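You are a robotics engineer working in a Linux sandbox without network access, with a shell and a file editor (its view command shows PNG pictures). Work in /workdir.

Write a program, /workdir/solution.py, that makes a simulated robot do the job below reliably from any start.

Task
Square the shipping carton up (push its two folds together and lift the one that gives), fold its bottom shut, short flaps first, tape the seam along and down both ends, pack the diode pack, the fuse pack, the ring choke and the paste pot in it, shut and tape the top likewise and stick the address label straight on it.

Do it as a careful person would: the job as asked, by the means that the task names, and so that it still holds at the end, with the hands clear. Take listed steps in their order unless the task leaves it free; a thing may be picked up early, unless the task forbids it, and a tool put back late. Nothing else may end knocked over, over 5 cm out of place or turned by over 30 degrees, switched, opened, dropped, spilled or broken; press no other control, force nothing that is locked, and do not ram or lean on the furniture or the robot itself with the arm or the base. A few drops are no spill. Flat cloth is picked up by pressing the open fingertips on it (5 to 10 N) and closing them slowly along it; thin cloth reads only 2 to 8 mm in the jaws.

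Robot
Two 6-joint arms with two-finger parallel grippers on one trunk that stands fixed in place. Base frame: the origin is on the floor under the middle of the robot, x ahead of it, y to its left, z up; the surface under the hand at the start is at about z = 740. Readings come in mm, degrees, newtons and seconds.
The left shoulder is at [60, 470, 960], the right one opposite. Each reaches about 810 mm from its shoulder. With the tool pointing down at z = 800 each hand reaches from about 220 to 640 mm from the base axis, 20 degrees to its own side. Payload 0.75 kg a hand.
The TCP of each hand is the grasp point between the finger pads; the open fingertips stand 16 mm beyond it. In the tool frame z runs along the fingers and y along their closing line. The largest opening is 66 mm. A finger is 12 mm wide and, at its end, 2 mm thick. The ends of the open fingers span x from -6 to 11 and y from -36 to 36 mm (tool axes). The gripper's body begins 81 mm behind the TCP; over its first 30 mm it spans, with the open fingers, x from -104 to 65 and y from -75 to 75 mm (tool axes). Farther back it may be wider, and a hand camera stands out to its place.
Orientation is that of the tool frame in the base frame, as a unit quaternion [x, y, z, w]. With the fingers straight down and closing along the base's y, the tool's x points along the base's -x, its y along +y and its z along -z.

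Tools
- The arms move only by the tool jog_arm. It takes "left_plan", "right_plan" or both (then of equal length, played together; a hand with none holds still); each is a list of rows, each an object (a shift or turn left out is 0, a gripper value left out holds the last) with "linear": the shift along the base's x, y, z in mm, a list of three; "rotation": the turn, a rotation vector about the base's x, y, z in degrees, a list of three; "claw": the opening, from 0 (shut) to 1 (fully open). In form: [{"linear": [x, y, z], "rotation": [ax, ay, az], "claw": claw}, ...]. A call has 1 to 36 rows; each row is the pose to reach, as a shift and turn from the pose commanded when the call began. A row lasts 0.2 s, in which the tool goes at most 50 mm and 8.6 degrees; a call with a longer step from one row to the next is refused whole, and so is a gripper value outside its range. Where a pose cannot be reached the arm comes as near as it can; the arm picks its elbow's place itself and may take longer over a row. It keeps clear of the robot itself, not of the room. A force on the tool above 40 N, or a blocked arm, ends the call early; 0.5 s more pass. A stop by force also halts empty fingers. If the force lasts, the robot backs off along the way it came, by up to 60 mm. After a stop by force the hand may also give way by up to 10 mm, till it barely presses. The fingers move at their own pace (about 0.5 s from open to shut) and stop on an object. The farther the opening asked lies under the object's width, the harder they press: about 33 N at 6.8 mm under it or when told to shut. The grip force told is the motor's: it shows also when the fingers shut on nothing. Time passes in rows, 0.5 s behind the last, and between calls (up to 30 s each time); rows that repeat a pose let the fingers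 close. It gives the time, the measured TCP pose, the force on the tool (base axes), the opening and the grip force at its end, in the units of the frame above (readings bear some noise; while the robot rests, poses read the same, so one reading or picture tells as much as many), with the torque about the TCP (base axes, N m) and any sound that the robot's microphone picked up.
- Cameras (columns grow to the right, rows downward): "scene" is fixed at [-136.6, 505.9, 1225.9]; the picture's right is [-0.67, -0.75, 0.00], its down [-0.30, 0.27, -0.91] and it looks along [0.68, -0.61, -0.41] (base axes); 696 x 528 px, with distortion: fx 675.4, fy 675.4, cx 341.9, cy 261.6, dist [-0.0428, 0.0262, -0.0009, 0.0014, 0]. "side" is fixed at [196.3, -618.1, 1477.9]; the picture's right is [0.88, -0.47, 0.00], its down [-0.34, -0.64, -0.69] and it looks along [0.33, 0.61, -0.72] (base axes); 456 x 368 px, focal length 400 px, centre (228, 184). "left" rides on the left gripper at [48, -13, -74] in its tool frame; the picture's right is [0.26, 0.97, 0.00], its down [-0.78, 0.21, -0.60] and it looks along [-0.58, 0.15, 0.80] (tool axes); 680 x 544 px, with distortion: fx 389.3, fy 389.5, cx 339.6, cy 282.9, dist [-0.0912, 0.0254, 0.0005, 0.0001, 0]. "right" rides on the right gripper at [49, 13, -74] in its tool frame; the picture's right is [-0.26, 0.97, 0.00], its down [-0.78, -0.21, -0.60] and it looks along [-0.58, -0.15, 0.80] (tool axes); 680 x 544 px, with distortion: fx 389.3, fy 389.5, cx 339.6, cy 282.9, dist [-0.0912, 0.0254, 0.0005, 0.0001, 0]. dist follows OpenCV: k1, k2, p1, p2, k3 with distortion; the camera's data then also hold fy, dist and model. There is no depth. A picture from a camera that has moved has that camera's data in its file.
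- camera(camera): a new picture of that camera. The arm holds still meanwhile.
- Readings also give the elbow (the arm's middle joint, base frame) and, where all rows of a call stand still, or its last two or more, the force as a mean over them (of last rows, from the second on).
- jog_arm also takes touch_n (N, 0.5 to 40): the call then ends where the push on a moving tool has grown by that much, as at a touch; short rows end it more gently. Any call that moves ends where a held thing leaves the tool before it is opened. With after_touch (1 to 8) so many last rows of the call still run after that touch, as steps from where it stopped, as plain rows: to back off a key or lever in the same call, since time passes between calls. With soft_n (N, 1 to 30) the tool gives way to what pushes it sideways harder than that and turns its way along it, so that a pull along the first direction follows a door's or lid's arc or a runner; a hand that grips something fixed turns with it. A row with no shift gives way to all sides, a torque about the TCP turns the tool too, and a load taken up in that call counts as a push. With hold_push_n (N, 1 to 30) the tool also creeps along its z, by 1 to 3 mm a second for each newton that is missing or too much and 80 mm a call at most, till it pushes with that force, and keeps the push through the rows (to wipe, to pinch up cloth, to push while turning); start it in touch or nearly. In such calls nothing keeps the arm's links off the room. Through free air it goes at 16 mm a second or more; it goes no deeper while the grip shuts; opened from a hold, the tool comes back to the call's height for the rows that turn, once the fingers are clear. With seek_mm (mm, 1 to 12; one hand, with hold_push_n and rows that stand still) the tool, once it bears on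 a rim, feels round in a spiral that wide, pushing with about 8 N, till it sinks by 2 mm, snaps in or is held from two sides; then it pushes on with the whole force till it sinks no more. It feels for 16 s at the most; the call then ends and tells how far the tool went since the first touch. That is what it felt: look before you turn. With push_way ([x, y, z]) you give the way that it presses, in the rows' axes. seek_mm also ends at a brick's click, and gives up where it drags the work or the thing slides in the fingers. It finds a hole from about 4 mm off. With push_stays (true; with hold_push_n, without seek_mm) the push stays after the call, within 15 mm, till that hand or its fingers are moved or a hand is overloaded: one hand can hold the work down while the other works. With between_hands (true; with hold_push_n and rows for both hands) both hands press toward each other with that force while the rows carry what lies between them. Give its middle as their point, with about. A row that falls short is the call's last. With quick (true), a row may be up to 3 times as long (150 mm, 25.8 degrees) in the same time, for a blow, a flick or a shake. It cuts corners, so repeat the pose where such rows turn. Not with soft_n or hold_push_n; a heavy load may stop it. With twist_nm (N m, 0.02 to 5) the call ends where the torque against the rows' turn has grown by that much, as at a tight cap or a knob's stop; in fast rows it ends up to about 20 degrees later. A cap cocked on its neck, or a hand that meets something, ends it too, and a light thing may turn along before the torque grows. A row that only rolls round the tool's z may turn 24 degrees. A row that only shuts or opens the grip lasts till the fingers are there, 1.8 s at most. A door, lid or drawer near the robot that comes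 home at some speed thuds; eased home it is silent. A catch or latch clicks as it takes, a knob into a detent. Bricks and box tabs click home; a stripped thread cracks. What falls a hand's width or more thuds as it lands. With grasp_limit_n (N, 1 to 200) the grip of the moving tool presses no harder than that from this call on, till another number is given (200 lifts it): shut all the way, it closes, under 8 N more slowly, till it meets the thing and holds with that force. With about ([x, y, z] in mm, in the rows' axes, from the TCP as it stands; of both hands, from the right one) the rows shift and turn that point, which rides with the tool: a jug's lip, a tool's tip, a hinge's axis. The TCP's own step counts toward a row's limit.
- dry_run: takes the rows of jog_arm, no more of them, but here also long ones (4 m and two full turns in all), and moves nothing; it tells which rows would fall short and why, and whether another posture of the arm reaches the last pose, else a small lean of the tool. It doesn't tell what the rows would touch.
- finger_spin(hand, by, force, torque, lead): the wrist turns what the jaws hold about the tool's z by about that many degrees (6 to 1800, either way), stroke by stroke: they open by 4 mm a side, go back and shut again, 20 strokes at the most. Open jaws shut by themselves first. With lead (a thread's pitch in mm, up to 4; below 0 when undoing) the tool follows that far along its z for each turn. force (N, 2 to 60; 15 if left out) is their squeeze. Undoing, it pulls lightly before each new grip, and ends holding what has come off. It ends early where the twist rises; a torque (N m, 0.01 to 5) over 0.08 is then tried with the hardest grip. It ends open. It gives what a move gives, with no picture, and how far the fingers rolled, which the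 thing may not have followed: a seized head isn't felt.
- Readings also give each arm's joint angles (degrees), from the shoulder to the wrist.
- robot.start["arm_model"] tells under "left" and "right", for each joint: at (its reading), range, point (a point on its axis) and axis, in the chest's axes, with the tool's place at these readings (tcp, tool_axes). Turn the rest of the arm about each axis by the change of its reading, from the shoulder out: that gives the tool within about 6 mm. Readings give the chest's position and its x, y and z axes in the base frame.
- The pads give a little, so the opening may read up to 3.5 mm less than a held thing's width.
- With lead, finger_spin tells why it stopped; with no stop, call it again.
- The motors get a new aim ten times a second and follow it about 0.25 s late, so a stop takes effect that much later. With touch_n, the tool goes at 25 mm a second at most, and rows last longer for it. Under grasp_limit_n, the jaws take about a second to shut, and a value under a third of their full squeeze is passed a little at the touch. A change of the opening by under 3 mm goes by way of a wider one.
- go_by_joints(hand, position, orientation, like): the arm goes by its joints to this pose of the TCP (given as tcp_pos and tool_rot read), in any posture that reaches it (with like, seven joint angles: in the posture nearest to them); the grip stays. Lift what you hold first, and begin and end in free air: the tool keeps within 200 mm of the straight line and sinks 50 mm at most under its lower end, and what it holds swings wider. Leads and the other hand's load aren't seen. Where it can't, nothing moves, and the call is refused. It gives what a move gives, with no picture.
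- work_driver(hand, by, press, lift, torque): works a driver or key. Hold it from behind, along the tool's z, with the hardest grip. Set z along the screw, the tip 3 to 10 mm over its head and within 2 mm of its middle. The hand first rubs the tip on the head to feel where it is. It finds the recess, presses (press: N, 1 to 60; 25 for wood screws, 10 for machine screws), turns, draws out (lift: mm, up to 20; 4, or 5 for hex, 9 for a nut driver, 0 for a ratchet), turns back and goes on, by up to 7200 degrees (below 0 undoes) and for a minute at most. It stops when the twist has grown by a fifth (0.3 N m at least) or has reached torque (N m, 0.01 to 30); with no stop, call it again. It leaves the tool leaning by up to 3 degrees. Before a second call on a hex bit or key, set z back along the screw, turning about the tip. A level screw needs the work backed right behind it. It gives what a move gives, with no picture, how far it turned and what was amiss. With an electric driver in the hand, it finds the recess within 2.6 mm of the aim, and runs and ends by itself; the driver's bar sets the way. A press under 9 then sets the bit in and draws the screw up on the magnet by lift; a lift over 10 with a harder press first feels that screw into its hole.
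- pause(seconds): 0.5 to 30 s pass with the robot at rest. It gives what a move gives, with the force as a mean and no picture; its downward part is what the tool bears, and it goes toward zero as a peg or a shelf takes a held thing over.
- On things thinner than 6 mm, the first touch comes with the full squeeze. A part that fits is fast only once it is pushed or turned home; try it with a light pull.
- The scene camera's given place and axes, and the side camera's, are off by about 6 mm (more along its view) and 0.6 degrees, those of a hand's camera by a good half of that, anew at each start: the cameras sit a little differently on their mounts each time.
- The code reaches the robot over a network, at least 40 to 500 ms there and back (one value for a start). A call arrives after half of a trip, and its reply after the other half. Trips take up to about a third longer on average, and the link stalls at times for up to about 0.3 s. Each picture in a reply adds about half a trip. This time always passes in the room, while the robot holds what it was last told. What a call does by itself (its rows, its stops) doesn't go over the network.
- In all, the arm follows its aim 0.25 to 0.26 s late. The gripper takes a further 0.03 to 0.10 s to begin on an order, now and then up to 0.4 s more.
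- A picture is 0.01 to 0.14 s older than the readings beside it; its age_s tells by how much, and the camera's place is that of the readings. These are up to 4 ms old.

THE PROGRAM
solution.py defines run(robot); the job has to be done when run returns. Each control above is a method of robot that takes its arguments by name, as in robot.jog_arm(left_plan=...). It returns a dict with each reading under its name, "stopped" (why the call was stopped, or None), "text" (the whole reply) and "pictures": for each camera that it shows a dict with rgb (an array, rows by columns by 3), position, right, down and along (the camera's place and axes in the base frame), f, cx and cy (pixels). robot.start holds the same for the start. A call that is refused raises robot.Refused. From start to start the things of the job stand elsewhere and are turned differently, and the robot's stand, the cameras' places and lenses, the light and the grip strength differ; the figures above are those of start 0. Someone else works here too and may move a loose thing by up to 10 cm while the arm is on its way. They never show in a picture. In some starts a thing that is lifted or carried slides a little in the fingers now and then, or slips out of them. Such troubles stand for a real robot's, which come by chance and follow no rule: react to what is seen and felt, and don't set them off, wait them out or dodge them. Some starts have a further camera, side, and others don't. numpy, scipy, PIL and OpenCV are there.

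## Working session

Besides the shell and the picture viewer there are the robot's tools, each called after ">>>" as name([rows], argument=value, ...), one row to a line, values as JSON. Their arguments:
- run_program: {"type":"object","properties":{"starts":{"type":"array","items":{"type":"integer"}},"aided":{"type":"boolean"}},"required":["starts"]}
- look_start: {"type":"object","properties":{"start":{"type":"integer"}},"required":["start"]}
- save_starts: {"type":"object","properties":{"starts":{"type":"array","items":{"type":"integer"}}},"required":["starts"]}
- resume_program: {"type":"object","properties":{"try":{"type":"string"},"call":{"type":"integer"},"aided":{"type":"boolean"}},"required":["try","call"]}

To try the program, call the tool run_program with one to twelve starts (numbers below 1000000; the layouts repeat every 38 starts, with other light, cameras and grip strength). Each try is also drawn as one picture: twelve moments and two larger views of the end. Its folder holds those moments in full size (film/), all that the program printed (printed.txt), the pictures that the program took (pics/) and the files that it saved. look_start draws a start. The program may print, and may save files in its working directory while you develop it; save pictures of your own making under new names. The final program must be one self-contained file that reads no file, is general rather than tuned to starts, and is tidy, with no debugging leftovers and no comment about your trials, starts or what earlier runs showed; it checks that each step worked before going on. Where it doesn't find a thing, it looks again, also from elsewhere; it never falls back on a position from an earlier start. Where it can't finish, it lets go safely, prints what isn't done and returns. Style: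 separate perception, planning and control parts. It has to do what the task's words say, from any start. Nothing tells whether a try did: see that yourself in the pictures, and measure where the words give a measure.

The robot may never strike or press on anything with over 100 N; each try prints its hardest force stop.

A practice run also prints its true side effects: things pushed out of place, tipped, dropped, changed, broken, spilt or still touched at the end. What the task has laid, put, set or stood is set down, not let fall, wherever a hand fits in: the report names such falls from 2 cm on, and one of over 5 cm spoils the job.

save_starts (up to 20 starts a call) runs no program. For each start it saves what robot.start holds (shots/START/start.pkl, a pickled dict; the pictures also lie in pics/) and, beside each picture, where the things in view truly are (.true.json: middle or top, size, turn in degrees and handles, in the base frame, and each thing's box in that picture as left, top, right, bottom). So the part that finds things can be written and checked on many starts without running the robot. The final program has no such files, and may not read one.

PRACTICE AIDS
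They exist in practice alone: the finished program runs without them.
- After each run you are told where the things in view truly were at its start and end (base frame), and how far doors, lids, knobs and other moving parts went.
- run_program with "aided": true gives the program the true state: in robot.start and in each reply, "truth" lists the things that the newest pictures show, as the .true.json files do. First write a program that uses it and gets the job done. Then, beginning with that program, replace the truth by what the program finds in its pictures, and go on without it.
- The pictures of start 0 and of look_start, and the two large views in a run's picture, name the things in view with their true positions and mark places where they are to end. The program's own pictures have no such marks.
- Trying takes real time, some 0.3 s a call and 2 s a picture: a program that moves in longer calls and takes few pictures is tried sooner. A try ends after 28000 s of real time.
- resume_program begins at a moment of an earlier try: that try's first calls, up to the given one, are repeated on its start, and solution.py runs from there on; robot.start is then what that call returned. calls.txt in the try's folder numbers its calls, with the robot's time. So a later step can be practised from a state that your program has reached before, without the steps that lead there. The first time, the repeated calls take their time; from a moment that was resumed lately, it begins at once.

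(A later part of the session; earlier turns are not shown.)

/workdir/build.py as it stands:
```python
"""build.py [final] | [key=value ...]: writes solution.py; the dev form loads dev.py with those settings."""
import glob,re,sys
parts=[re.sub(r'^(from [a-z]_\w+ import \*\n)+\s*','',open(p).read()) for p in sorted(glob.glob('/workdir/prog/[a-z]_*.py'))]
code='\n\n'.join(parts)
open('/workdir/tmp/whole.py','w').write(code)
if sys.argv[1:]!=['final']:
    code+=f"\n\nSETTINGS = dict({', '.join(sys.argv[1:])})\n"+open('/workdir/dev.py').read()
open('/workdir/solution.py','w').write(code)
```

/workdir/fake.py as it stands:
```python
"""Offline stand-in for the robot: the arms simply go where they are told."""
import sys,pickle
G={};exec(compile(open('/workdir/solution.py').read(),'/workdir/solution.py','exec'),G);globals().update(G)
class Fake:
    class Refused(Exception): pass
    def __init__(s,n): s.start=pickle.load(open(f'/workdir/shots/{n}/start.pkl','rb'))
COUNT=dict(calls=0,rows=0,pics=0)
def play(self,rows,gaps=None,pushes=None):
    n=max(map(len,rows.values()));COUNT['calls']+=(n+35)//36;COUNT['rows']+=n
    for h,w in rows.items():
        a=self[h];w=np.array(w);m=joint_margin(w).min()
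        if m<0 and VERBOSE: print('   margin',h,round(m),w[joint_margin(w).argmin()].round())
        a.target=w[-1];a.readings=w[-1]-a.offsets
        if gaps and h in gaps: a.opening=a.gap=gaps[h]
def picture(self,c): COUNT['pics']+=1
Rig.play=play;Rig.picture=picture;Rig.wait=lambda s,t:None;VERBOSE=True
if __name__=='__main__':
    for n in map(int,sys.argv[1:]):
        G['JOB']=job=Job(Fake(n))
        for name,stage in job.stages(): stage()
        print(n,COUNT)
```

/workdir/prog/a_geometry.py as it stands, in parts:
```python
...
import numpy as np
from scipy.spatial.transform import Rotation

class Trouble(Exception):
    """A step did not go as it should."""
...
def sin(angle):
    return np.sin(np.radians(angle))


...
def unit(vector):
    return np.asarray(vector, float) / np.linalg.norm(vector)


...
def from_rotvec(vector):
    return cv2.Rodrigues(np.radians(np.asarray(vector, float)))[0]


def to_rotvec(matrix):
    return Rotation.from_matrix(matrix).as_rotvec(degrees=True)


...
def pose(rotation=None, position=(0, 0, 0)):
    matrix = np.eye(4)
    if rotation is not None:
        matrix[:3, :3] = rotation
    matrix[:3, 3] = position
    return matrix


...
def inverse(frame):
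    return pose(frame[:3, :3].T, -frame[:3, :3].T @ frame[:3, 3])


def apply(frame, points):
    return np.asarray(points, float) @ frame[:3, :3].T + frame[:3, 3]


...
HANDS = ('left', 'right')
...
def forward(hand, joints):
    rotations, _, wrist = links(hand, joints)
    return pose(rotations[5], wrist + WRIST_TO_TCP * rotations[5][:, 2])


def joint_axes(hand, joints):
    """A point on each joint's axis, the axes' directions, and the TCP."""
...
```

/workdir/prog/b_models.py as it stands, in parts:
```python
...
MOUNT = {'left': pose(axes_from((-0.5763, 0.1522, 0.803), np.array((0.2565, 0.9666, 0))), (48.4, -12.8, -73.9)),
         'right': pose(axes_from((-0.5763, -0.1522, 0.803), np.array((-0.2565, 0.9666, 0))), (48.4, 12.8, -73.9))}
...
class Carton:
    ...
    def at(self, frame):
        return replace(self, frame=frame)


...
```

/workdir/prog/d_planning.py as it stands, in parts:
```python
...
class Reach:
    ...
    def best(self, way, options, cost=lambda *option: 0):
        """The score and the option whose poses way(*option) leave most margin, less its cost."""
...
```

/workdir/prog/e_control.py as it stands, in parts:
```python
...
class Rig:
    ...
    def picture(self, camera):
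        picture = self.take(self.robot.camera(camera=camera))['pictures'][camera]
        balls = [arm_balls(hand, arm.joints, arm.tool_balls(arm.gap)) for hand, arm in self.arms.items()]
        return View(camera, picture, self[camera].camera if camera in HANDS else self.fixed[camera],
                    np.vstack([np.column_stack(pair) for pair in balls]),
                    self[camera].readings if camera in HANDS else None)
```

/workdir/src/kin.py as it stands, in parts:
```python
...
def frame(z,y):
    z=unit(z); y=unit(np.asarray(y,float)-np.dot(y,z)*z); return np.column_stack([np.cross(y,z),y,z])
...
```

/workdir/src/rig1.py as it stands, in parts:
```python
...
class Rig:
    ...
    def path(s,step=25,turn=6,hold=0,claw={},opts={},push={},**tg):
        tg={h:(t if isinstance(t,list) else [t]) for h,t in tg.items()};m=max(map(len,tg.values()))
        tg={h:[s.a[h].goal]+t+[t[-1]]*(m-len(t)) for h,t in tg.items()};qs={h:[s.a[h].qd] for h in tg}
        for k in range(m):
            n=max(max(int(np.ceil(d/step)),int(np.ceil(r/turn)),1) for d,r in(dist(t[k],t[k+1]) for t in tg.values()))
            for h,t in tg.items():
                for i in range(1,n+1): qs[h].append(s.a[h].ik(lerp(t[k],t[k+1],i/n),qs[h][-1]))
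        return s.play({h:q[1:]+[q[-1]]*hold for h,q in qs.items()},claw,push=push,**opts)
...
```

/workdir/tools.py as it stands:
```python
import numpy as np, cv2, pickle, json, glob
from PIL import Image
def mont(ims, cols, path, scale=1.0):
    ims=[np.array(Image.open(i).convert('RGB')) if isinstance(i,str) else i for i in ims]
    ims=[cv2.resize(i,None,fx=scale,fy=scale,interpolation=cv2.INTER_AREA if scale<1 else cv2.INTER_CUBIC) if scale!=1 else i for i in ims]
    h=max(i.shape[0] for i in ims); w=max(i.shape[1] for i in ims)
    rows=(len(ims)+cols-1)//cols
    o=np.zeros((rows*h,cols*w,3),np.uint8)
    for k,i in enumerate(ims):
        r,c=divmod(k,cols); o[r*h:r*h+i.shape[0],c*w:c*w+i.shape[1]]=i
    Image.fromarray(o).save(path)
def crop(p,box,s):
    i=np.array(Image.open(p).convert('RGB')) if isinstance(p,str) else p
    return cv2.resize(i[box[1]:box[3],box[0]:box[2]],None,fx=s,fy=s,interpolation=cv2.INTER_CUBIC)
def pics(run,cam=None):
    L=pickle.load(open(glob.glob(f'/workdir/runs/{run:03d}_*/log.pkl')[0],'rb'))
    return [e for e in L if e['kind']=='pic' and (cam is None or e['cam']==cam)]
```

>>> run_program(starts=[3,15,16,27,34,9], aided=true)

```text
start 3: the program ran to its end; ended at 128 s after 50 calls; force stops 0; side effects: none; picture: runs/050_start3/film.png
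truly, at the start (base frame, mm): shipping carton middle [477.0, -161.0, 742.0], turned -126.0 degrees; diode pack middle [688.0, 153.0, 759.0], turned 179.0 degrees; shipping carton inside top [445.0, -137.0, 813.0], turned -126.0 degrees; fuse pack middle [591.0, 155.0, 760.0], turned 179.0 degrees; ring choke middle [692.0, 229.0, 756.0], turned 179.0 degrees; paste pot middle [597.0, 231.0, 760.0], turned 179.0 degrees; address label middle [358.0, 162.0, 815.0], turned -108.0 degrees; shipping carton back bottom flap middle [328.0, -225.0, 751.0], turned to 0.0 degrees (shut 90.0, open 0.0); shipping carton back wall middle [394.0, -273.0, 751.0], turned to 178.0 degrees (shut 90.0, open 0.0); shipping carton right bottom flap middle [313.0, -251.0, 744.0], turned to -0.0 degrees (shut 90.0, open 0.0); shipping carton front bottom flap middle [411.0, -112.0, 742.0], turned to 0.0 degrees (shut 90.0, open 0.0); shipping carton left bottom flap middle [432.0, -90.0, 748.0], turned to 0.0 degrees (shut 90.0, open 0.0); shipping carton left wall middle [495.0, -136.0, 748.0], turned to 2.0 degrees (shut 90.0, open 0.0); shipping carton back top flap middle [459.0, -321.0, 751.0], turned to 0.0 degrees (shut 90.0, open 0.0); shipping carton front top flap middle [542.0, -209.0, 742.0], turned to 0.0 degrees (shut 90.0, open 0.0); shipping carton left top flap middle [557.0, -182.0, 748.0], turned to 0.0 degrees (shut 90.0, open 0.0)
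truly, at the end (base frame, mm): shipping carton middle [477.0, -161.0, 742.0], turned -126.0 degrees; diode pack middle [688.0, 153.0, 759.0], turned 179.0 degrees; shipping carton inside top [445.0, -137.0, 813.0], turned -126.0 degrees; fuse pack middle [591.0, 155.0, 760.0], turned 179.0 degrees; ring choke middle [692.0, 229.0, 756.0], turned 179.0 degrees; paste pot middle [597.0, 231.0, 760.0], turned 179.0 degrees; address label middle [358.0, 162.0, 815.0], turned -108.0 degrees; label feeder middle [383.0, 153.0, 777.0], turned -108.0 degrees; shipping carton left bottom flap middle [432.0, -90.0, 748.0], turned to 0.0 degrees (shut 90.0, open 0.0); shipping carton front bottom flap middle [411.0, -112.0, 742.0], turned to 0.0 degrees (shut 90.0, open 0.0); red tape gun middle [472.0, -522.0, 769.0], turned -15.0 degrees; shipping carton left wall middle [495.0, -136.0, 748.0], turned to 2.0 degrees (shut 90.0, open 0.0); shipping carton right top flap middle [438.0, -343.0, 744.0], turned to -0.0 degrees (shut 90.0, open 0.0); shipping carton back bottom flap middle [328.0, -225.0, 751.0], turned to 0.0 degrees (shut 90.0, open 0.0); shipping carton back top flap middle [459.0, -321.0, 751.0], turned to 0.0 degrees (shut 90.0, open 0.0); shipping carton right wall middle [376.0, -298.0, 744.0], turned to 2.0 degrees (shut 90.0, open 0.0)
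truly, parts that move: shipping carton back bottom flap turns from 90 (shut) to 0 (open) degrees: 0 at the start, 0 to 0 on the way, 0 at the end; shipping carton back wall turns from 90 (shut) to 0 (open) degrees: 178 at the start, 178 to 178 on the way, 178 at the end; shipping carton right bottom flap turns from 90 (shut) to 0 (open) degrees: -0 at the start, -0 to -0 on the way, -0 at the end; shipping carton front bottom flap turns from 90 (shut) to 0 (open) degrees: 0 at the start, 0 to 0 on the way, 0 at the end; shipping carton left bottom flap turns from 90 (shut) to 0 (open) degrees: 0 at the start, 0 to 0 on the way, 0 at the end; shipping carton left wall turns from 90 (shut) to 0 (open) degrees: 2 at the start, 2 to 2 on the way, 2 at the end; shipping carton back top flap turns from 90 (shut) to 0 (open) degrees: 0 at the start, 0 to 0 on the way, 0 at the end; shipping carton front top flap turns from 90 (shut) to 0 (open) degrees: 0 at the start, 0 to 0 on the way, 0 at the end

start 15: the program ran to its end; ended at 129 s after 50 calls; force stops 0; side effects: none; picture: runs/050_start15/film.png
truly, at the start (base frame, mm): diode pack middle [632.0, 81.0, 759.0], turned -160.0 degrees; shipping carton inside top [373.0, -203.0, 813.0], turned -96.0 degrees; fuse pack middle [541.0, 48.0, 760.0], turned -160.0 degrees; ring choke middle [610.0, 154.0, 756.0], turned -160.0 degrees; paste pot middle [520.0, 122.0, 760.0], turned -160.0 degrees; address label middle [331.0, -1.0, 815.0], turned -107.0 degrees; shipping carton left wall middle [415.0, -177.0, 748.0], turned to 2.0 degrees (shut 90.0, open 0.0); shipping carton back wall middle [397.0, -346.0, 751.0], turned to 178.0 degrees (shut 90.0, open 0.0); shipping carton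 left top flap middle [492.0, -185.0, 748.0], turned to 0.0 degrees (shut 90.0, open 0.0); shipping carton left bottom flap middle [338.0, -169.0, 748.0], turned to 0.0 degrees (shut 90.0, open 0.0); shipping carton front top flap middle [493.0, -215.0, 742.0], turned to 0.0 degrees (shut 90.0, open 0.0); shipping carton front bottom flap middle [331.0, -198.0, 742.0], turned to 0.0 degrees (shut 90.0, open 0.0); shipping carton back top flap middle [478.0, -354.0, 751.0], turned to 0.0 degrees (shut 90.0, open 0.0); shipping carton back bottom flap middle [316.0, -338.0, 751.0], turned to 0.0 degrees (shut 90.0, open 0.0); shipping carton right wall middle [394.0, -376.0, 744.0], turned to 2.0 degrees (shut 90.0, open 0.0); shipping carton right top flap middle [471.0, -384.0, 744.0], turned to -0.0 degrees (shut 90.0, open 0.0)
truly, at the end (base frame, mm): shipping carton middle [412.0, -207.0, 742.0], turned -96.0 degrees; diode pack middle [632.0, 81.0, 759.0], turned -160.0 degrees; shipping carton inside top [373.0, -203.0, 813.0], turned -96.0 degrees; fuse pack middle [541.0, 48.0, 760.0], turned -160.0 degrees; ring choke middle [610.0, 154.0, 756.0], turned -160.0 degrees; paste pot middle [520.0, 122.0, 760.0], turned -160.0 degrees; address label middle [331.0, -1.0, 815.0], turned -107.0 degrees; label feeder middle [356.0, -9.0, 777.0], turned -107.0 degrees; goods tray middle [580.0, 103.0, 746.0], turned -160.0 degrees; red tape gun middle [449.0, -523.0, 769.0], turned 9.0 degrees; shipping carton left bottom flap middle [338.0, -169.0, 748.0], turned to 0.0 degrees (shut 90.0, open 0.0); shipping carton left wall middle [415.0, -177.0, 748.0], turned to 2.0 degrees (shut 90.0, open 0.0); shipping carton right wall middle [394.0, -376.0, 744.0], turned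 to 2.0 degrees (shut 90.0, open 0.0); shipping carton back wall middle [397.0, -346.0, 751.0], turned to 178.0 degrees (shut 90.0, open 0.0); shipping carton front bottom flap middle [331.0, -198.0, 742.0], turned to 0.0 degrees (shut 90.0, open 0.0); shipping carton left top flap middle [492.0, -185.0, 748.0], turned to 0.0 degrees (shut 90.0, open 0.0)
truly, parts that move: shipping carton left wall turns from 90 (shut) to 0 (open) degrees: 2 at the start, 2 to 2 on the way, 2 at the end; shipping carton back wall turns from 90 (shut) to 0 (open) degrees: 178 at the start, 178 to 178 on the way, 178 at the end; shipping carton left top flap turns from 90 (shut) to 0 (open) degrees: 0 at the start, 0 to 0 on the way, 0 at the end; shipping carton left bottom flap turns from 90 (shut) to 0 (open) degrees: 0 at the start, 0 to 0 on the way, 0 at the end; shipping carton front top flap turns from 90 (shut) to 0 (open) degrees: 0 at the start, 0 to 0 on the way, 0 at the end; shipping carton front bottom flap turns from 90 (shut) to 0 (open) degrees: 0 at the start, 0 to 0 on the way, 0 at the end; shipping carton back top flap turns from 90 (shut) to 0 (open) degrees: 0 at the start, 0 to 0 on the way, 0 at the end; shipping carton back bottom flap turns from 90 (shut) to 0 (open) degrees: 0 at the start, 0 to 0 on the way, 0 at the end

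start 16: the program ran to its end; ended at 129 s after 50 calls; force stops 0; side effects: none; picture: runs/050_start16/film.png
truly, at the start (base frame, mm): shipping carton middle [497.0, -196.0, 742.0], turned -110.0 degrees; diode pack middle [552.0, 144.0, 759.0], turned 15.0 degrees; shipping carton inside top [459.0, -182.0, 813.0], turned -110.0 degrees; fuse pack middle [645.0, 169.0, 760.0], turned 15.0 degrees; ring choke middle [568.0, 69.0, 756.0], turned 15.0 degrees; paste pot middle [660.0, 94.0, 760.0], turned 15.0 degrees; address label middle [364.0, 50.0, 815.0], turned -90.0 degrees; shipping carton left bottom flap middle [434.0, -141.0, 748.0], turned to 0.0 degrees (shut 90.0, open 0.0); shipping carton front bottom flap middle [420.0, -168.0, 742.0], turned to 0.0 degrees (shut 90.0, open 0.0); shipping carton back bottom flap middle [373.0, -300.0, 751.0], turned to 0.0 degrees (shut 90.0, open 0.0); shipping carton left wall middle [507.0, -168.0, 748.0], turned to 2.0 degrees (shut 90.0, open 0.0); shipping carton right bottom flap middle [366.0, -330.0, 744.0], turned to -0.0 degrees (shut 90.0, open 0.0); shipping carton back wall middle [449.0, -327.0, 751.0], turned to 178.0 degrees (shut 90.0, open 0.0); label feeder middle [390.0, 50.0, 777.0], turned -90.0 degrees; shipping carton right wall middle [439.0, -356.0, 744.0], turned to 2.0 degrees (shut 90.0, open 0.0); shipping carton left top flap middle [580.0, -194.0, 748.0], turned to 0.0 degrees (shut 90.0, open 0.0)
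truly, at the end (base frame, mm): shipping carton middle [497.0, -196.0, 742.0], turned -110.0 degrees; diode pack middle [552.0, 144.0, 759.0], turned 15.0 degrees; shipping carton inside top [459.0, -182.0, 813.0], turned -110.0 degrees; fuse pack middle [645.0, 169.0, 760.0], turned 15.0 degrees; ring choke middle [568.0, 69.0, 756.0], turned 15.0 degrees; paste pot middle [660.0, 94.0, 760.0], turned 15.0 degrees; address label middle [364.0, 50.0, 815.0], turned -90.0 degrees; label feeder middle [390.0, 50.0, 777.0], turned -90.0 degrees; shipping carton left bottom flap middle [434.0, -141.0, 748.0], turned to 0.0 degrees (shut 90.0, open 0.0); shipping carton front bottom flap middle [420.0, -168.0, 742.0], turned to 0.0 degrees (shut 90.0, open 0.0); goods tray middle [602.0, 118.0, 746.0], turned 15.0 degrees; red tape gun middle [489.0, -580.0, 769.0], turned 0.0 degrees; shipping carton left wall middle [507.0, -168.0, 748.0], turned to 2.0 degrees (shut 90.0, open 0.0); shipping carton right wall middle [439.0, -356.0, 744.0], turned to 2.0 degrees (shut 90.0, open 0.0); shipping carton right bottom flap middle [366.0, -330.0, 744.0], turned to -0.0 degrees (shut 90.0, open 0.0); shipping carton back wall middle [449.0, -327.0, 751.0], turned to 178.0 degrees (shut 90.0, open 0.0)
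truly, parts that move: shipping carton left bottom flap turns from 90 (shut) to 0 (open) degrees: 0 at the start, 0 to 0 on the way, 0 at the end; shipping carton front bottom flap turns from 90 (shut) to 0 (open) degrees: 0 at the start, 0 to 0 on the way, 0 at the end; shipping carton back bottom flap turns from 90 (shut) to 0 (open) degrees: 0 at the start, 0 to 0 on the way, 0 at the end; shipping carton left wall turns from 90 (shut) to 0 (open) degrees: 2 at the start, 2 to 2 on the way, 2 at the end; shipping carton right bottom flap turns from 90 (shut) to 0 (open) degrees: -0 at the start, -0 to -0 on the way, -0 at the end; shipping carton back wall turns from 90 (shut) to 0 (open) degrees: 178 at the start, 178 to 178 on the way, 178 at the end; shipping carton right wall turns from 90 (shut) to 0 (open) degrees: 2 at the start, 2 to 2 on the way, 2 at the end; shipping carton left top flap turns from 90 (shut) to 0 (open) degrees: 0 at the start, 0 to 0 on the way, 0 at the end

start 27: the program ran to its end; ended at 129 s after 50 calls; force stops 0; side effects: none; picture: runs/050_start27/film.png
truly, at the start (base frame, mm): shipping carton middle [388.0, -102.0, 742.0], turned -59.0 degrees; diode pack middle [620.0, 235.0, 759.0], turned -86.0 degrees; shipping carton inside top [354.0, -123.0, 813.0], turned -59.0 degrees; fuse pack middle [627.0, 138.0, 760.0], turned -86.0 degrees; ring choke middle [544.0, 233.0, 756.0], turned -86.0 degrees; paste pot middle [551.0, 138.0, 760.0], turned -86.0 degrees; address label middle [328.0, 143.0, 815.0], turned -76.0 degrees; label feeder middle [353.0, 149.0, 777.0], turned -76.0 degrees; shipping carton left bottom flap middle [306.0, -116.0, 748.0], turned to 0.0 degrees (shut 90.0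, open 0.0); shipping carton front bottom flap middle [318.0, -144.0, 742.0], turned to 0.0 degrees (shut 90.0, open 0.0); shipping carton left wall middle [373.0, -76.0, 748.0], turned to 2.0 degrees (shut 90.0, open 0.0); shipping carton left top flap middle [439.0, -37.0, 748.0], turned to 0.0 degrees (shut 90.0, open 0.0); shipping carton back bottom flap middle [390.0, -264.0, 751.0], turned to 0.0 degrees (shut 90.0, open 0.0); shipping carton front top flap middle [458.0, -60.0, 742.0], turned to 0.0 degrees (shut 90.0, open 0.0); shipping carton back wall middle [460.0, -222.0, 751.0], turned to 178.0 degrees (shut 90.0, open 0.0); shipping carton right bottom flap middle [409.0, -288.0, 744.0], turned to -0.0 degrees (shut 90.0, open 0.0)
truly, at the end (base frame, mm): shipping carton middle [388.0, -102.0, 742.0], turned -59.0 degrees; diode pack middle [620.0, 235.0, 759.0], turned -86.0 degrees; shipping carton inside top [354.0, -123.0, 813.0], turned -59.0 degrees; fuse pack middle [627.0, 138.0, 760.0], turned -86.0 degrees; ring choke middle [544.0, 233.0, 756.0], turned -86.0 degrees; paste pot middle [551.0, 138.0, 760.0], turned -86.0 degrees; address label middle [328.0, 143.0, 815.0], turned -76.0 degrees; label feeder middle [353.0, 149.0, 777.0], turned -76.0 degrees; shipping carton left top flap middle [439.0, -37.0, 748.0], turned to 0.0 degrees (shut 90.0, open 0.0); shipping carton left wall middle [373.0, -76.0, 748.0], turned to 2.0 degrees (shut 90.0, open 0.0); shipping carton front top flap middle [458.0, -60.0, 742.0], turned to 0.0 degrees (shut 90.0, open 0.0); shipping carton left bottom flap middle [306.0, -116.0, 748.0], turned to 0.0 degrees (shut 90.0, open 0.0); red tape gun middle [452.0, -496.0, 769.0], turned 19.0 degrees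; shipping carton front bottom flap middle [318.0, -144.0, 742.0], turned to 0.0 degrees (shut 90.0, open 0.0); goods tray middle [585.0, 190.0, 746.0], turned -86.0 degrees; shipping carton back top flap middle [530.0, -180.0, 751.0], turned to 0.0 degrees (shut 90.0, open 0.0)
truly, parts that move: shipping carton left bottom flap turns from 90 (shut) to 0 (open) degrees: 0 at the start, 0 to 0 on the way, 0 at the end; shipping carton front bottom flap turns from 90 (shut) to 0 (open) degrees: 0 at the start, 0 to 0 on the way, 0 at the end; shipping carton left wall turns from 90 (shut) to 0 (open) degrees: 2 at the start, 2 to 2 on the way, 2 at the end; shipping carton left top flap turns from 90 (shut) to 0 (open) degrees: 0 at the start, 0 to 0 on the way, 0 at the end; shipping carton back bottom flap turns from 90 (shut) to 0 (open) degrees: 0 at the start, 0 to 0 on the way, 0 at the end; shipping carton front top flap turns from 90 (shut) to 0 (open) degrees: 0 at the start, 0 to 0 on the way, 0 at the end; shipping carton back wall turns from 90 (shut) to 0 (open) degrees: 178 at the start, 178 to 178 on the way, 178 at the end; shipping carton right bottom flap turns from 90 (shut) to 0 (open) degrees: -0 at the start, -0 to -0 on the way, -0 at the end

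start 34: the program ran to its end; ended at 133 s after 50 calls; force stops 0; side effects: none; picture: runs/050_start34/film.png
truly, at the start (base frame, mm): shipping carton middle [498.0, -49.0, 742.0], turned -99.0 degrees; diode pack middle [668.0, 223.0, 759.0], turned -170.0 degrees; shipping carton inside top [459.0, -43.0, 813.0], turned -99.0 degrees; fuse pack middle [573.0, 206.0, 760.0], turned -170.0 degrees; ring choke middle [658.0, 298.0, 756.0], turned -170.0 degrees; paste pot middle [564.0, 282.0, 760.0], turned -170.0 degrees; address label middle [364.0, 209.0, 815.0], turned -61.0 degrees; shipping carton front bottom flap middle [418.0, -36.0, 742.0], turned to 0.0 degrees (shut 90.0, open 0.0); shipping carton left bottom flap middle [426.0, -7.0, 748.0], turned to 0.0 degrees (shut 90.0, open 0.0); shipping carton back bottom flap middle [395.0, -174.0, 751.0], turned to 0.0 degrees (shut 90.0, open 0.0); label feeder middle [386.0, 221.0, 777.0], turned -61.0 degrees; shipping carton left wall middle [503.0, -19.0, 748.0], turned to 2.0 degrees (shut 90.0, open 0.0); shipping carton right bottom flap middle [394.0, -205.0, 744.0], turned to -0.0 degrees (shut 90.0, open 0.0); shipping carton back wall middle [476.0, -187.0, 751.0], turned to 178.0 degrees (shut 90.0, open 0.0); shipping carton left top flap middle [579.0, -32.0, 748.0], turned to 0.0 degrees (shut 90.0, open 0.0); shipping carton front top flap middle [578.0, -62.0, 742.0], turned to 0.0 degrees (shut 90.0, open 0.0)
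truly, at the end (base frame, mm): shipping carton middle [498.0, -49.0, 742.0], turned -99.0 degrees; diode pack middle [668.0, 223.0, 759.0], turned -170.0 degrees; shipping carton inside top [459.0, -43.0, 813.0], turned -99.0 degrees; fuse pack middle [573.0, 206.0, 760.0], turned -170.0 degrees; ring choke middle [658.0, 298.0, 756.0], turned -170.0 degrees; paste pot middle [564.0, 282.0, 760.0], turned -170.0 degrees; address label middle [364.0, 209.0, 815.0], turned -61.0 degrees; shipping carton left bottom flap middle [426.0, -7.0, 748.0], turned to 0.0 degrees (shut 90.0, open 0.0); label feeder middle [386.0, 221.0, 777.0], turned -61.0 degrees; shipping carton front bottom flap middle [418.0, -36.0, 742.0], turned to 0.0 degrees (shut 90.0, open 0.0); shipping carton left wall middle [503.0, -19.0, 748.0], turned to 2.0 degrees (shut 90.0, open 0.0); shipping carton left top flap middle [579.0, -32.0, 748.0], turned to 0.0 degrees (shut 90.0, open 0.0); shipping carton back bottom flap middle [395.0, -174.0, 751.0], turned to 0.0 degrees (shut 90.0, open 0.0); red tape gun middle [496.0, -417.0, 769.0], turned -16.0 degrees; shipping carton front top flap middle [578.0, -62.0, 742.0], turned to 0.0 degrees (shut 90.0, open 0.0); shipping carton back wall middle [476.0, -187.0, 751.0], turned to 178.0 degrees (shut 90.0, open 0.0)
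truly, parts that move: shipping carton front bottom flap turns from 90 (shut) to 0 (open) degrees: 0 at the start, 0 to 0 on the way, 0 at the end; shipping carton left bottom flap turns from 90 (shut) to 0 (open) degrees: 0 at the start, 0 to 0 on the way, 0 at the end; shipping carton back bottom flap turns from 90 (shut) to 0 (open) degrees: 0 at the start, 0 to 0 on the way, 0 at the end; shipping carton left wall turns from 90 (shut) to 0 (open) degrees: 2 at the start, 2 to 2 on the way, 2 at the end; shipping carton right bottom flap turns from 90 (shut) to 0 (open) degrees: -0 at the start, -0 to -0 on the way, -0 at the end; shipping carton back wall turns from 90 (shut) to 0 (open) degrees: 178 at the start, 178 to 178 on the way, 178 at the end; shipping carton left top flap turns from 90 (shut) to 0 (open) degrees: 0 at the start, 0 to 0 on the way, 0 at the end; shipping carton front top flap turns from 90 (shut) to 0 (open) degrees: 0 at the start, 0 to 0 on the way, 0 at the end

start 9: the program ran to its end; ended at 128 s after 50 calls; force stops 0; side effects: none; picture: runs/050_start9/film.png
truly, at the start (base frame, mm): shipping carton middle [477.0, -53.0, 742.0], turned -90.0 degrees; diode pack middle [532.0, 250.0, 759.0], turned -2.0 degrees; shipping carton inside top [437.0, -53.0, 813.0], turned -90.0 degrees; fuse pack middle [629.0, 246.0, 760.0], turned -2.0 degrees; ring choke middle [525.0, 174.0, 756.0], turned -2.0 degrees; paste pot middle [620.0, 170.0, 760.0], turned -2.0 degrees; address label middle [352.0, 260.0, 815.0], turned -92.0 degrees; label feeder middle [378.0, 259.0, 777.0], turned -92.0 degrees; shipping carton back bottom flap middle [396.0, -193.0, 751.0], turned to 0.0 degrees (shut 90.0,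 open 0.0); shipping carton front bottom flap middle [395.0, -53.0, 742.0], turned to 0.0 degrees (shut 90.0, open 0.0); shipping carton left bottom flap middle [399.0, -23.0, 748.0], turned to 0.0 degrees (shut 90.0, open 0.0); shipping carton right bottom flap middle [400.0, -223.0, 744.0], turned to -0.0 degrees (shut 90.0, open 0.0); goods tray middle [572.0, 210.0, 746.0], turned -2.0 degrees; shipping carton back wall middle [477.0, -193.0, 751.0], turned to 178.0 degrees (shut 90.0, open 0.0); shipping carton left wall middle [477.0, -23.0, 748.0], turned to 2.0 degrees (shut 90.0, open 0.0); shipping carton right wall middle [478.0, -223.0, 744.0], turned to 2.0 degrees (shut 90.0, open 0.0)
truly, at the end (base frame, mm): shipping carton middle [477.0, -53.0, 742.0], turned -90.0 degrees; diode pack middle [532.0, 250.0, 759.0], turned -2.0 degrees; shipping carton inside top [437.0, -53.0, 813.0], turned -90.0 degrees; fuse pack middle [629.0, 246.0, 760.0], turned -2.0 degrees; ring choke middle [525.0, 174.0, 756.0], turned -2.0 degrees; paste pot middle [620.0, 170.0, 760.0], turned -2.0 degrees; address label middle [352.0, 260.0, 815.0], turned -92.0 degrees; shipping carton left bottom flap middle [399.0, -23.0, 748.0], turned to 0.0 degrees (shut 90.0, open 0.0); shipping carton front bottom flap middle [395.0, -53.0, 742.0], turned to 0.0 degrees (shut 90.0, open 0.0); shipping carton left wall middle [477.0, -23.0, 748.0], turned to 2.0 degrees (shut 90.0, open 0.0); label feeder middle [378.0, 259.0, 777.0], turned -92.0 degrees; shipping carton left top flap middle [554.0, -22.0, 748.0], turned to 0.0 degrees (shut 90.0, open 0.0); shipping carton front top flap middle [558.0, -52.0, 742.0], turned to 0.0 degrees (shut 90.0, open 0.0); shipping carton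 back bottom flap middle [396.0, -193.0, 751.0], turned to 0.0 degrees (shut 90.0, open 0.0); goods tray middle [572.0, 210.0, 746.0], turned -2.0 degrees; red tape gun middle [527.0, -470.0, 769.0], turned 0.0 degrees
truly, parts that move: shipping carton back bottom flap turns from 90 (shut) to 0 (open) degrees: 0 at the start, 0 to 0 on the way, 0 at the end; shipping carton front bottom flap turns from 90 (shut) to 0 (open) degrees: 0 at the start, 0 to 0 on the way, 0 at the end; shipping carton left bottom flap turns from 90 (shut) to 0 (open) degrees: 0 at the start, 0 to 0 on the way, 0 at the end; shipping carton right bottom flap turns from 90 (shut) to 0 (open) degrees: -0 at the start, -0 to -0 on the way, -0 at the end; shipping carton back wall turns from 90 (shut) to 0 (open) degrees: 178 at the start, 178 to 178 on the way, 178 at the end; shipping carton left wall turns from 90 (shut) to 0 (open) degrees: 2 at the start, 2 to 2 on the way, 2 at the end; shipping carton right wall turns from 90 (shut) to 0 (open) degrees: 2 at the start, 2 to 2 on the way, 2 at the end; shipping carton right top flap turns from 90 (shut) to 0 (open) degrees: -0 at the start, -0 to -0 on the way, -0 at the end
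```

```bash
cd /workdir; ls runs | tail -6; tail -n 20 runs/05*/out.txt | cut -c1-200; du -sh runs; df -h /workdir | tail -1
```

```text
050_start15
050_start16
050_start27
050_start3
050_start34
050_start9
==> runs/050_start15/out.txt <==
== stage 0 collect call 0 real 0s
look left 20.06603178576642 (0, 0, 1, 0)
look left 20.12721796947951 (0, 0, 1, 0)
look left 18.996385749235394 (0, 0, 1, -60)
look right 20.77633555996203 (0, 0, 1, 0)
look right 19.73850051268022 (0, 0, 1, 0)
50 done lw=2 c[ 412 -207  742]y-96t0
== end call 50 real 187s cpu 8

==> runs/050_start16/out.txt <==
== stage 0 collect call 0 real 0s
look left 20.06603178576642 (0, 0, 1, 0)
look left 20.12721796947951 (0, 0, 1, 0)
look left 18.996385749235394 (0, 0, 1, -60)
look right 20.77633555996203 (0, 0, 1, 0)
look right 19.73850051268022 (0, 0, 1, 0)
50 done lw=2 c[ 497 -196  742]y-110t0
== end call 50 real 196s cpu 8

==> runs/050_start27/out.txt <==
== stage 0 collect call 0 real 0s
look left 20.06603178576642 (0, 0, 1, 0)
look left 20.12721796947951 (0, 0, 1, 0)
look left 18.996385749235394 (0, 0, 1, -60)
look right 20.77633555996203 (0, 0, 1, 0)
look right 19.73850051268022 (0, 0, 1, 0)
50 done lw=2 c[ 388 -102  742]y-59t0
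== end call 50 real 205s cpu 8

==> runs/050_start3/out.txt <==
== stage 0 collect call 0 real 0s
look left 20.06603178576642 (0, 0, 1, 0)
look left 20.12721796947951 (0, 0, 1, 0)
look left 18.996385749235394 (0, 0, 1, -60)
look right 20.77633555996203 (0, 0, 1, 0)
look right 19.73850051268022 (0, 0, 1, 0)
50 done lw=2 c[ 477 -161  742]y-126t0
== end call 50 real 186s cpu 8

==> runs/050_start34/out.txt <==
== stage 0 collect call 0 real 0s
look left 20.06603178576642 (0, 0, 1, 0)
look left 20.12721796947951 (0, 0, 1, 0)
look left 18.996385749235394 (0, 0, 1, -60)
look right 20.77633555996203 (0, 0, 1, 0)
look right 19.73850051268022 (0, 0, 1, 0)
50 done lw=2 c[498 -49 742]y-99t0
== end call 50 real 204s cpu 8

==> runs/050_start9/out.txt <==
== stage 0 collect call 0 real 0s
look left 20.06603178576642 (0, 0, 1, 0)
look left 20.12721796947951 (0, 0, 1, 0)
look left 18.996385749235394 (0, 0, 1, -60)
look right 20.77633555996203 (0, 0, 1, 0)
look right 19.73850051268022 (0, 0, 1, 0)
50 done lw=2 c[477 -53 742]y-90t0
== end call 50 real 203s cpu 8
737M	runs
/dev/vda        252G  2.4G   79G   3% /
```

```bash
cd /workdir
cat >> tools.py <<'EOF'
def rundir(run,start=None): return sorted(glob.glob(f'/workdir/runs/{run:03d}_start{"*" if start is None else start}'))[0]
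def shots(run,start=None):
    S=pickle.load(open(rundir(run,start)+'/shots.pkl','rb'))
    for s in S: s['pic']['rgb']=cv2.imdecode(s['pic'].pop('jpg'),1)
    return S
def tag(im,t):
    im=im.copy();cv2.putText(im,str(t),(6,26),0,.9,(255,255,0),2);return im
EOF
python -c "
from tools import *
S=shots(50,15);mont([tag(s['pic']['rgb'],f'{k} '+s['cam']) for k,s in enumerate(S)],6,'tmp/a.png',.47)"
```

```text
(no output)
```

View /workdir/tmp/a.png

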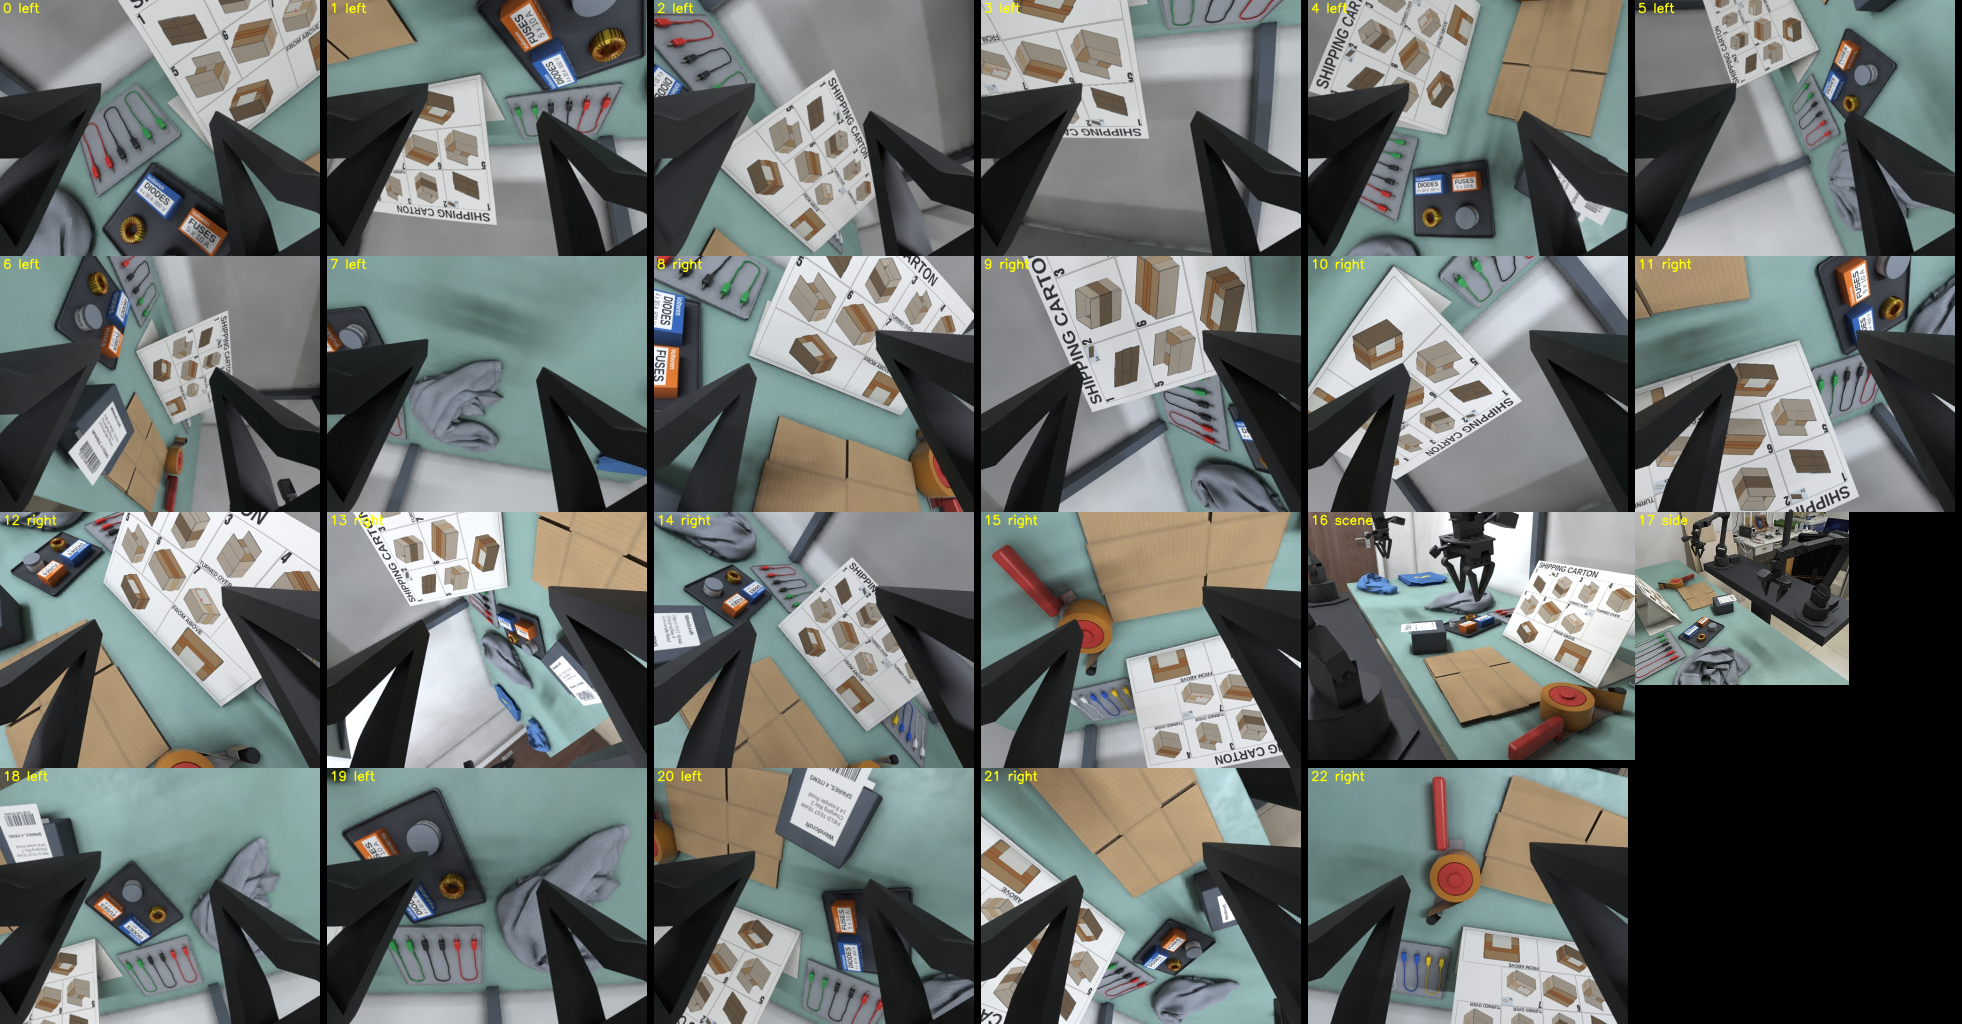

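```bash
cd /workdir; cat > prog/c_perception.py <<'EOF'
from b_models import *


# ======================================================================================
# Perception: the hand cameras' pictures, their calibration, and models fitted to colours
# ======================================================================================

FOCAL, CENTRE, PICTURE = 365.0, np.array([340.0, 283.0]), (680, 544)


class View:
    """A hand camera's picture, freed of distortion, with the pixels that the arms may hide."""

    def __init__(self, hand, picture, readings, frame, arms):
        self.hand, self.readings, self.frame = hand, readings, frame
        lens = np.array([[picture['f'], 0, picture['cx']], [0, picture.get('fy', picture['f']), picture['cy']], [0, 0, 1]])
        ideal = np.array([[FOCAL, 0, CENTRE[0]], [0, FOCAL, CENTRE[1]], [0, 0, 1]])
        maps = cv2.initUndistortRectifyMap(lens, np.array(picture.get('dist', np.zeros(5)), float), None, ideal, PICTURE, cv2.CV_32FC1)
        self.rgb = cv2.remap(picture['rgb'], *maps, cv2.INTER_LINEAR, borderMode=cv2.BORDER_REPLICATE)
        hidden = 1 - cv2.remap(np.ones(picture['rgb'].shape[:2], np.uint8), *maps, cv2.INTER_NEAREST)
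        local = apply(inverse(frame), arms[:, :3])
        for centre, radius in zip(local, arms[:, 3]):
            if centre[2] > radius + 25 and np.abs(centre[:2]).max() < 2 * centre[2]:
                pixel = CENTRE + FOCAL * centre[:2] / centre[2]
                size = FOCAL * (radius + 6) * np.linalg.norm(centre) / centre[2] ** 2
                cv2.circle(hidden, tuple(pixel.astype(int)), int(size), 2, -1)
        dark = cv2.dilate((cv2.blur(self.rgb, (3, 3)).max(-1) < 75).astype(np.uint8), np.ones((5, 5), np.uint8))
        self.seen = (hidden == 0) | ((hidden == 2) & (dark == 0))

    def project(self, points):
        local = (np.asarray(points, float) - self.frame[:3, 3]) @ self.frame[:3, :3]
        return CENTRE + FOCAL * local[..., :2] / np.maximum(local[..., 2:], 20)

    def rays(self, pixels):
        flat = (np.asarray(pixels, float) - CENTRE) / FOCAL
        rays = np.concatenate([flat, np.ones(flat.shape[:-1] + (1,))], -1) @ self.frame[:3, :3].T
        return rays / np.linalg.norm(rays, axis=-1, keepdims=True)


def find_tracks(views):
    """Spots that several pictures show. For each sighting: the spot's number, the view's, and the pixel."""
    sift, matcher = cv2.SIFT_create(1200, contrastThreshold=0.025, enable_precise_upscale=True), cv2.BFMatcher()
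    pixels, looks = [], []
    for view in views:
        mask = cv2.erode(view.seen.astype(np.uint8), np.ones((15, 15), np.uint8))
        spots, described = sift.detectAndCompute(cv2.cvtColor(view.rgb, cv2.COLOR_RGB2GRAY), mask)
        pixels.append(np.array([spot.pt for spot in spots]).reshape(-1, 2))
        looks.append(np.sqrt(described / described.sum(1, keepdims=True)) if len(spots) > 10 else None)
    starts = np.cumsum([0] + [len(found) for found in pixels])
    pairs = []
    for a, b in itertools.combinations([k for k, look in enumerate(looks) if look is not None], 2):
        matches = np.array([(best.queryIdx, best.trainIdx) for best, second in matcher.knnMatch(looks[a], looks[b], 2)
                            if best.distance < 0.78 * second.distance], int).reshape(-1, 2)
        normal = np.cross(views[a].rays(pixels[a][matches[:, 0]]), unit(views[b].frame[:3, 3] - views[a].frame[:3, 3]))
        matches = matches[np.abs((normal * views[b].rays(pixels[b][matches[:, 1]])).sum(1)) < sin(14)]
        if len(matches) >= 12:
            _, agree = cv2.findEssentialMat(pixels[a][matches[:, 0]], pixels[b][matches[:, 1]], FOCAL, tuple(CENTRE),
                                            cv2.USAC_ACCURATE, 0.999, 1.2)
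            if agree is not None and agree.sum() >= 11:
                pairs.append(matches[agree[:, 0] > 0] + starts[[a, b]])
    if not pairs:
        raise Trouble('the pictures share no features')
    pairs = np.vstack(pairs)
    _, spot = connected_components(coo_matrix((np.ones(len(pairs)), pairs.T), (starts[-1],) * 2), directed=False)
    owner = np.repeat(np.arange(len(views)), np.diff(starts))
    single = np.unique(np.column_stack([spot, owner]), axis=0, return_index=True)[1]
    kept = single[np.bincount(spot[single])[spot[single]] >= 3]
    return np.unique(spot[kept], return_inverse=True)[1], owner[kept], np.vstack(pixels)[kept]


def calibrate(views):
    """Adjusts each arm's joint offsets and camera mount until all the pictures agree.

    Returns offsets and mount by hand, the spots that were found, and the error left in the angles.
    """
    spot, owner, pixels = find_tracks(views)
    count = spot.max() + 1
    prior = np.tile((0.5, 0.5, 0.5, 3, 3, 3, 0.35, 0.35, 0.35, 2.5, 2.5, 2.5), 2) ** -2.0
    values = np.zeros((2, 12))

    def summed(terms):
        total = np.zeros((count,) + terms.shape[1:])
        np.add.at(total, spot, terms)
        return total

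    def result():
        return {hand: (row[:6].copy(), MOUNT[hand] @ pose(from_rotvec(row[6:9]), row[9:])) for hand, row in zip(HANDS, values)}

    rays = np.array([views[k].rays(pixel) for k, pixel in zip(owner, pixels)])
    across = np.eye(3) - rays[:, :, None] * rays[:, None, :]
    origins = np.array([view.frame[:3, 3] for view in views])[owner] + 400 * rays
    across += 0.002 * np.eye(3)
    points = np.linalg.solve(summed(across), summed(across @ origins[..., None]))[..., 0]
    for width in (40, 25, 16, 10, 6, 4, 3, 2, 1.5, 1, 1, 0.8, 0.8, 0.8):
        errors, by_point, by_value = np.zeros((len(spot), 2)), np.zeros((len(spot), 2, 3)), np.zeros((len(spot), 2, 24))
        for k, view in enumerate(views):
            offsets, mount = result()[view.hand]
            view.frame = forward(view.hand, view.readings + offsets) @ mount
            mine, rotation = owner == k, view.frame[:3, :3]
            seen = points[spot[mine]]
            errors[mine] = pixels[mine] - view.project(seen)
            local = apply(inverse(view.frame), seen)
            depth = np.maximum(local[:, 2], 50)[:, None, None]
            by_point[mine] = FOCAL / depth * (rotation.T[:2] - local[:, :2, None] / depth * rotation[:, 2])
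            pivots, axes, _ = joint_axes(view.hand, view.readings + offsets)
            pivots, axes = np.vstack([pivots] + [view.frame[:3, 3]] * 3), np.vstack([axes, rotation.T])
            motion = np.concatenate([np.radians(np.cross(axes, seen[:, None] - pivots)),
                                     np.broadcast_to(rotation.T, (len(seen), 3, 3))], 1)
            first = 12 * HANDS.index(view.hand)
            by_value[mine, :, first:first + 12] = -by_point[mine] @ motion.transpose(0, 2, 1)
        misses = np.linalg.norm(errors, axis=1)
        weights = (1 / (width * (1 + (misses / width) ** 2)) ** 2)[:, None, None]
        point_rows, value_rows = (np.swapaxes(by * weights, 1, 2) for by in (by_point, by_value))
        loose = np.linalg.inv(summed(point_rows @ by_point) + 1e-6 * np.eye(3))
        coupling, pull = summed(value_rows @ by_point), summed(point_rows @ errors[..., None])
        normal = (value_rows @ by_value).sum(0) - (coupling @ loose @ coupling.transpose(0, 2, 1)).sum(0) + np.diag(prior)
        step = np.linalg.solve(normal, (value_rows @ errors[..., None]).sum(0)[:, 0]
                               - (coupling @ loose @ pull).sum(0)[:, 0] - prior * values.ravel())
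        values += step.reshape(2, 12)
        points += (loose @ (pull - coupling.transpose(0, 2, 1) @ step[:, None]))[..., 0].clip(-60, 60)
    doubt = np.sqrt(np.diag(np.linalg.inv(normal))).reshape(2, 12)[:, :6].max()
    return result(), points[summed(1.0 * (misses < 1.2)) >= 3], doubt if np.mean(misses < 1.2) > 0.6 else np.inf
EOF
sed -i 's/^from scipy.spatial.transform import Rotation$/from scipy.sparse import coo_matrix\nfrom scipy.sparse.csgraph import connected_components\nfrom scipy.spatial.transform import Rotation/' prog/a_geometry.py
cat > off.py <<'EOF'
"""offline helpers for perception"""
import sys,time;sys.path.insert(0,'/workdir/prog')
from c_perception import *
from tools import *
np.set_printoptions(precision=1,suppress=True,linewidth=200)
def views(run,start=None,cal=None):
    out=[]
    for s in shots(run,start):
        if s['cam'] not in HANDS: continue
        v=View(s['cam'],s['pic'],s['readings'],s['frame'],s['arms']);v.truth=s['truth'];v.fresh=s['fresh'];v.n=s['n'];v.stage=s['stage'];v.tagged=s.get('tag')
        if cal: v.frame=forward(v.hand,v.readings+cal[v.hand][0])@cal[v.hand][1]
        out.append(v)
    return out
EOF
cat > tmp/t1.py <<'EOF'
import sys;sys.path.insert(0,'/workdir')
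from off import *
C={}
for st in (3,9,15,16,27,34):
    V=views(50,st);R=[]
    for sub in (V[0:7]+V[8:15],V):
        for v in V: v.frame=forward(v.hand,v.readings)@MOUNT[v.hand]
        t=time.time();cal,P,d=calibrate(sub);R.append(cal)
        print(st,len(P),round(d,2),round(time.time()-t,1),*[np.array2string(np.r_[cal[h][0],to_rotvec(MOUNT[h][:3,:3].T@cal[h][1][:3,:3]),cal[h][1][:3,3]-MOUNT[h][:3,3]],precision=1) for h in HANDS])
    C[st]=(cal,P)
pickle.dump(C,open('tmp/cal50.pkl','wb'))
mont([np.where(v.seen[...,None],v.rgb,np.uint8([255,0,255])) for v in V[:3]+V[-3:]],3,'tmp/a.png',.5)
EOF
python tmp/t1.py
```

```text
3 526 0.35 9.8 [-0.4  0.4 -0.   0.1  1.4  1.2 -0.1  0.3  0.2 -2.5 -0.9  1.6] [ 0.6  0.2  0.4 -0.7 -1.  -3.5 -0.1 -0.2 -0.2 -4.2  0.6 -0.2]
3 594 0.35 19.5 [-0.4  0.5 -0.   0.1  1.4  1.3 -0.1  0.3  0.2 -2.7 -0.9  1.3] [ 0.6  0.2  0.4 -0.7 -1.  -3.5 -0.  -0.2 -0.2 -4.5  0.5 -0.3]
9 710 0.35 10.8 [ 0.9 -0.3 -0.2 -1.4  1.4 -5.1 -0.2  0.1  0.2  1.  -1.8 -3.4] [ 0.3 -0.2 -0.1 -2.   3.2  0.2  0.2  0.   0.  -3.2 -1.2  0.7]
9 715 0.35 20.0 [ 0.9 -0.3 -0.2 -1.4  1.4 -5.  -0.2  0.1  0.2  1.1 -1.8 -3.6] [ 0.3 -0.1 -0.2 -2.   3.2  0.2  0.2  0.   0.  -2.7 -1.   0.7]
15 562 0.35 10.3 [ 0.2  0.3 -0.1 -1.8  1.5  1.4 -0.3  0.1  0.   2.9  0.7 -2.8] [ 0.9  0.3 -0.2 -1.2 -0.3  1.   0.2  0.3  0.2 -4.9 -1.6  5.1]
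15 716 0.35 17.8 [ 0.2  0.3 -0.1 -1.8  1.5  1.4 -0.3  0.1  0.   3.1  0.7 -3.2] [ 0.9  0.2 -0.2 -1.2 -0.3  0.9  0.2  0.3  0.2 -5.1 -1.6  5. ]
16 552 0.35 9.1 [-0.7 -0.3  0.3  0.4  0.2  1.4 -0.2 -0.  -0.1 -3.2  2.7 -3. ] [ 0.1 -0.4  0.2  1.2 -1.7  5.1 -0.1  0.2  0.3  4.8 -2.5 -0.6]
16 695 0.35 17.4 [-0.7 -0.4  0.3  0.5  0.2  1.4 -0.2 -0.1 -0.1 -2.8  2.7 -2.7] [ 0.1 -0.4  0.1  1.2 -1.6  5.1 -0.1  0.2  0.3  5.1 -2.2 -0.9]
27 655 0.35 9.5 [-0.8 -0.1  0.   2.5  0.7  4.7 -0.3  0.  -0.1  0.9  3.7  0.3] [-0.9 -0.1  0.1  1.8  1.1  3.2  0.1  0.   0.   3.8  2.2  1.9]
27 722 0.35 16.7 [-0.8 -0.1  0.   2.5  0.7  4.7 -0.3 -0.  -0.2  1.1  4.  -0. ] [-0.8 -0.1  0.1  1.8  1.2  3.3  0.1  0.   0.1  3.8  2.2  2.1]
34 587 0.35 7.4 [-0.6  0.3 -0.5  1.9  2.8  1.5  0.1  0.2  0.  -2.4  5.   3.7] [-0.8 -0.   0.3  1.7  2.  -4.2 -0.1 -0.2 -0.2 -0.2 -0.2  0.9]
34 646 0.35 14.5 [-0.6  0.3 -0.4  1.8  2.8  1.5  0.1  0.2  0.  -2.2  5.   3.2] [-0.7 -0.   0.3  1.7  2.  -4.2 -0.  -0.2 -0.2 -0.3 -0.5  0.8]
```

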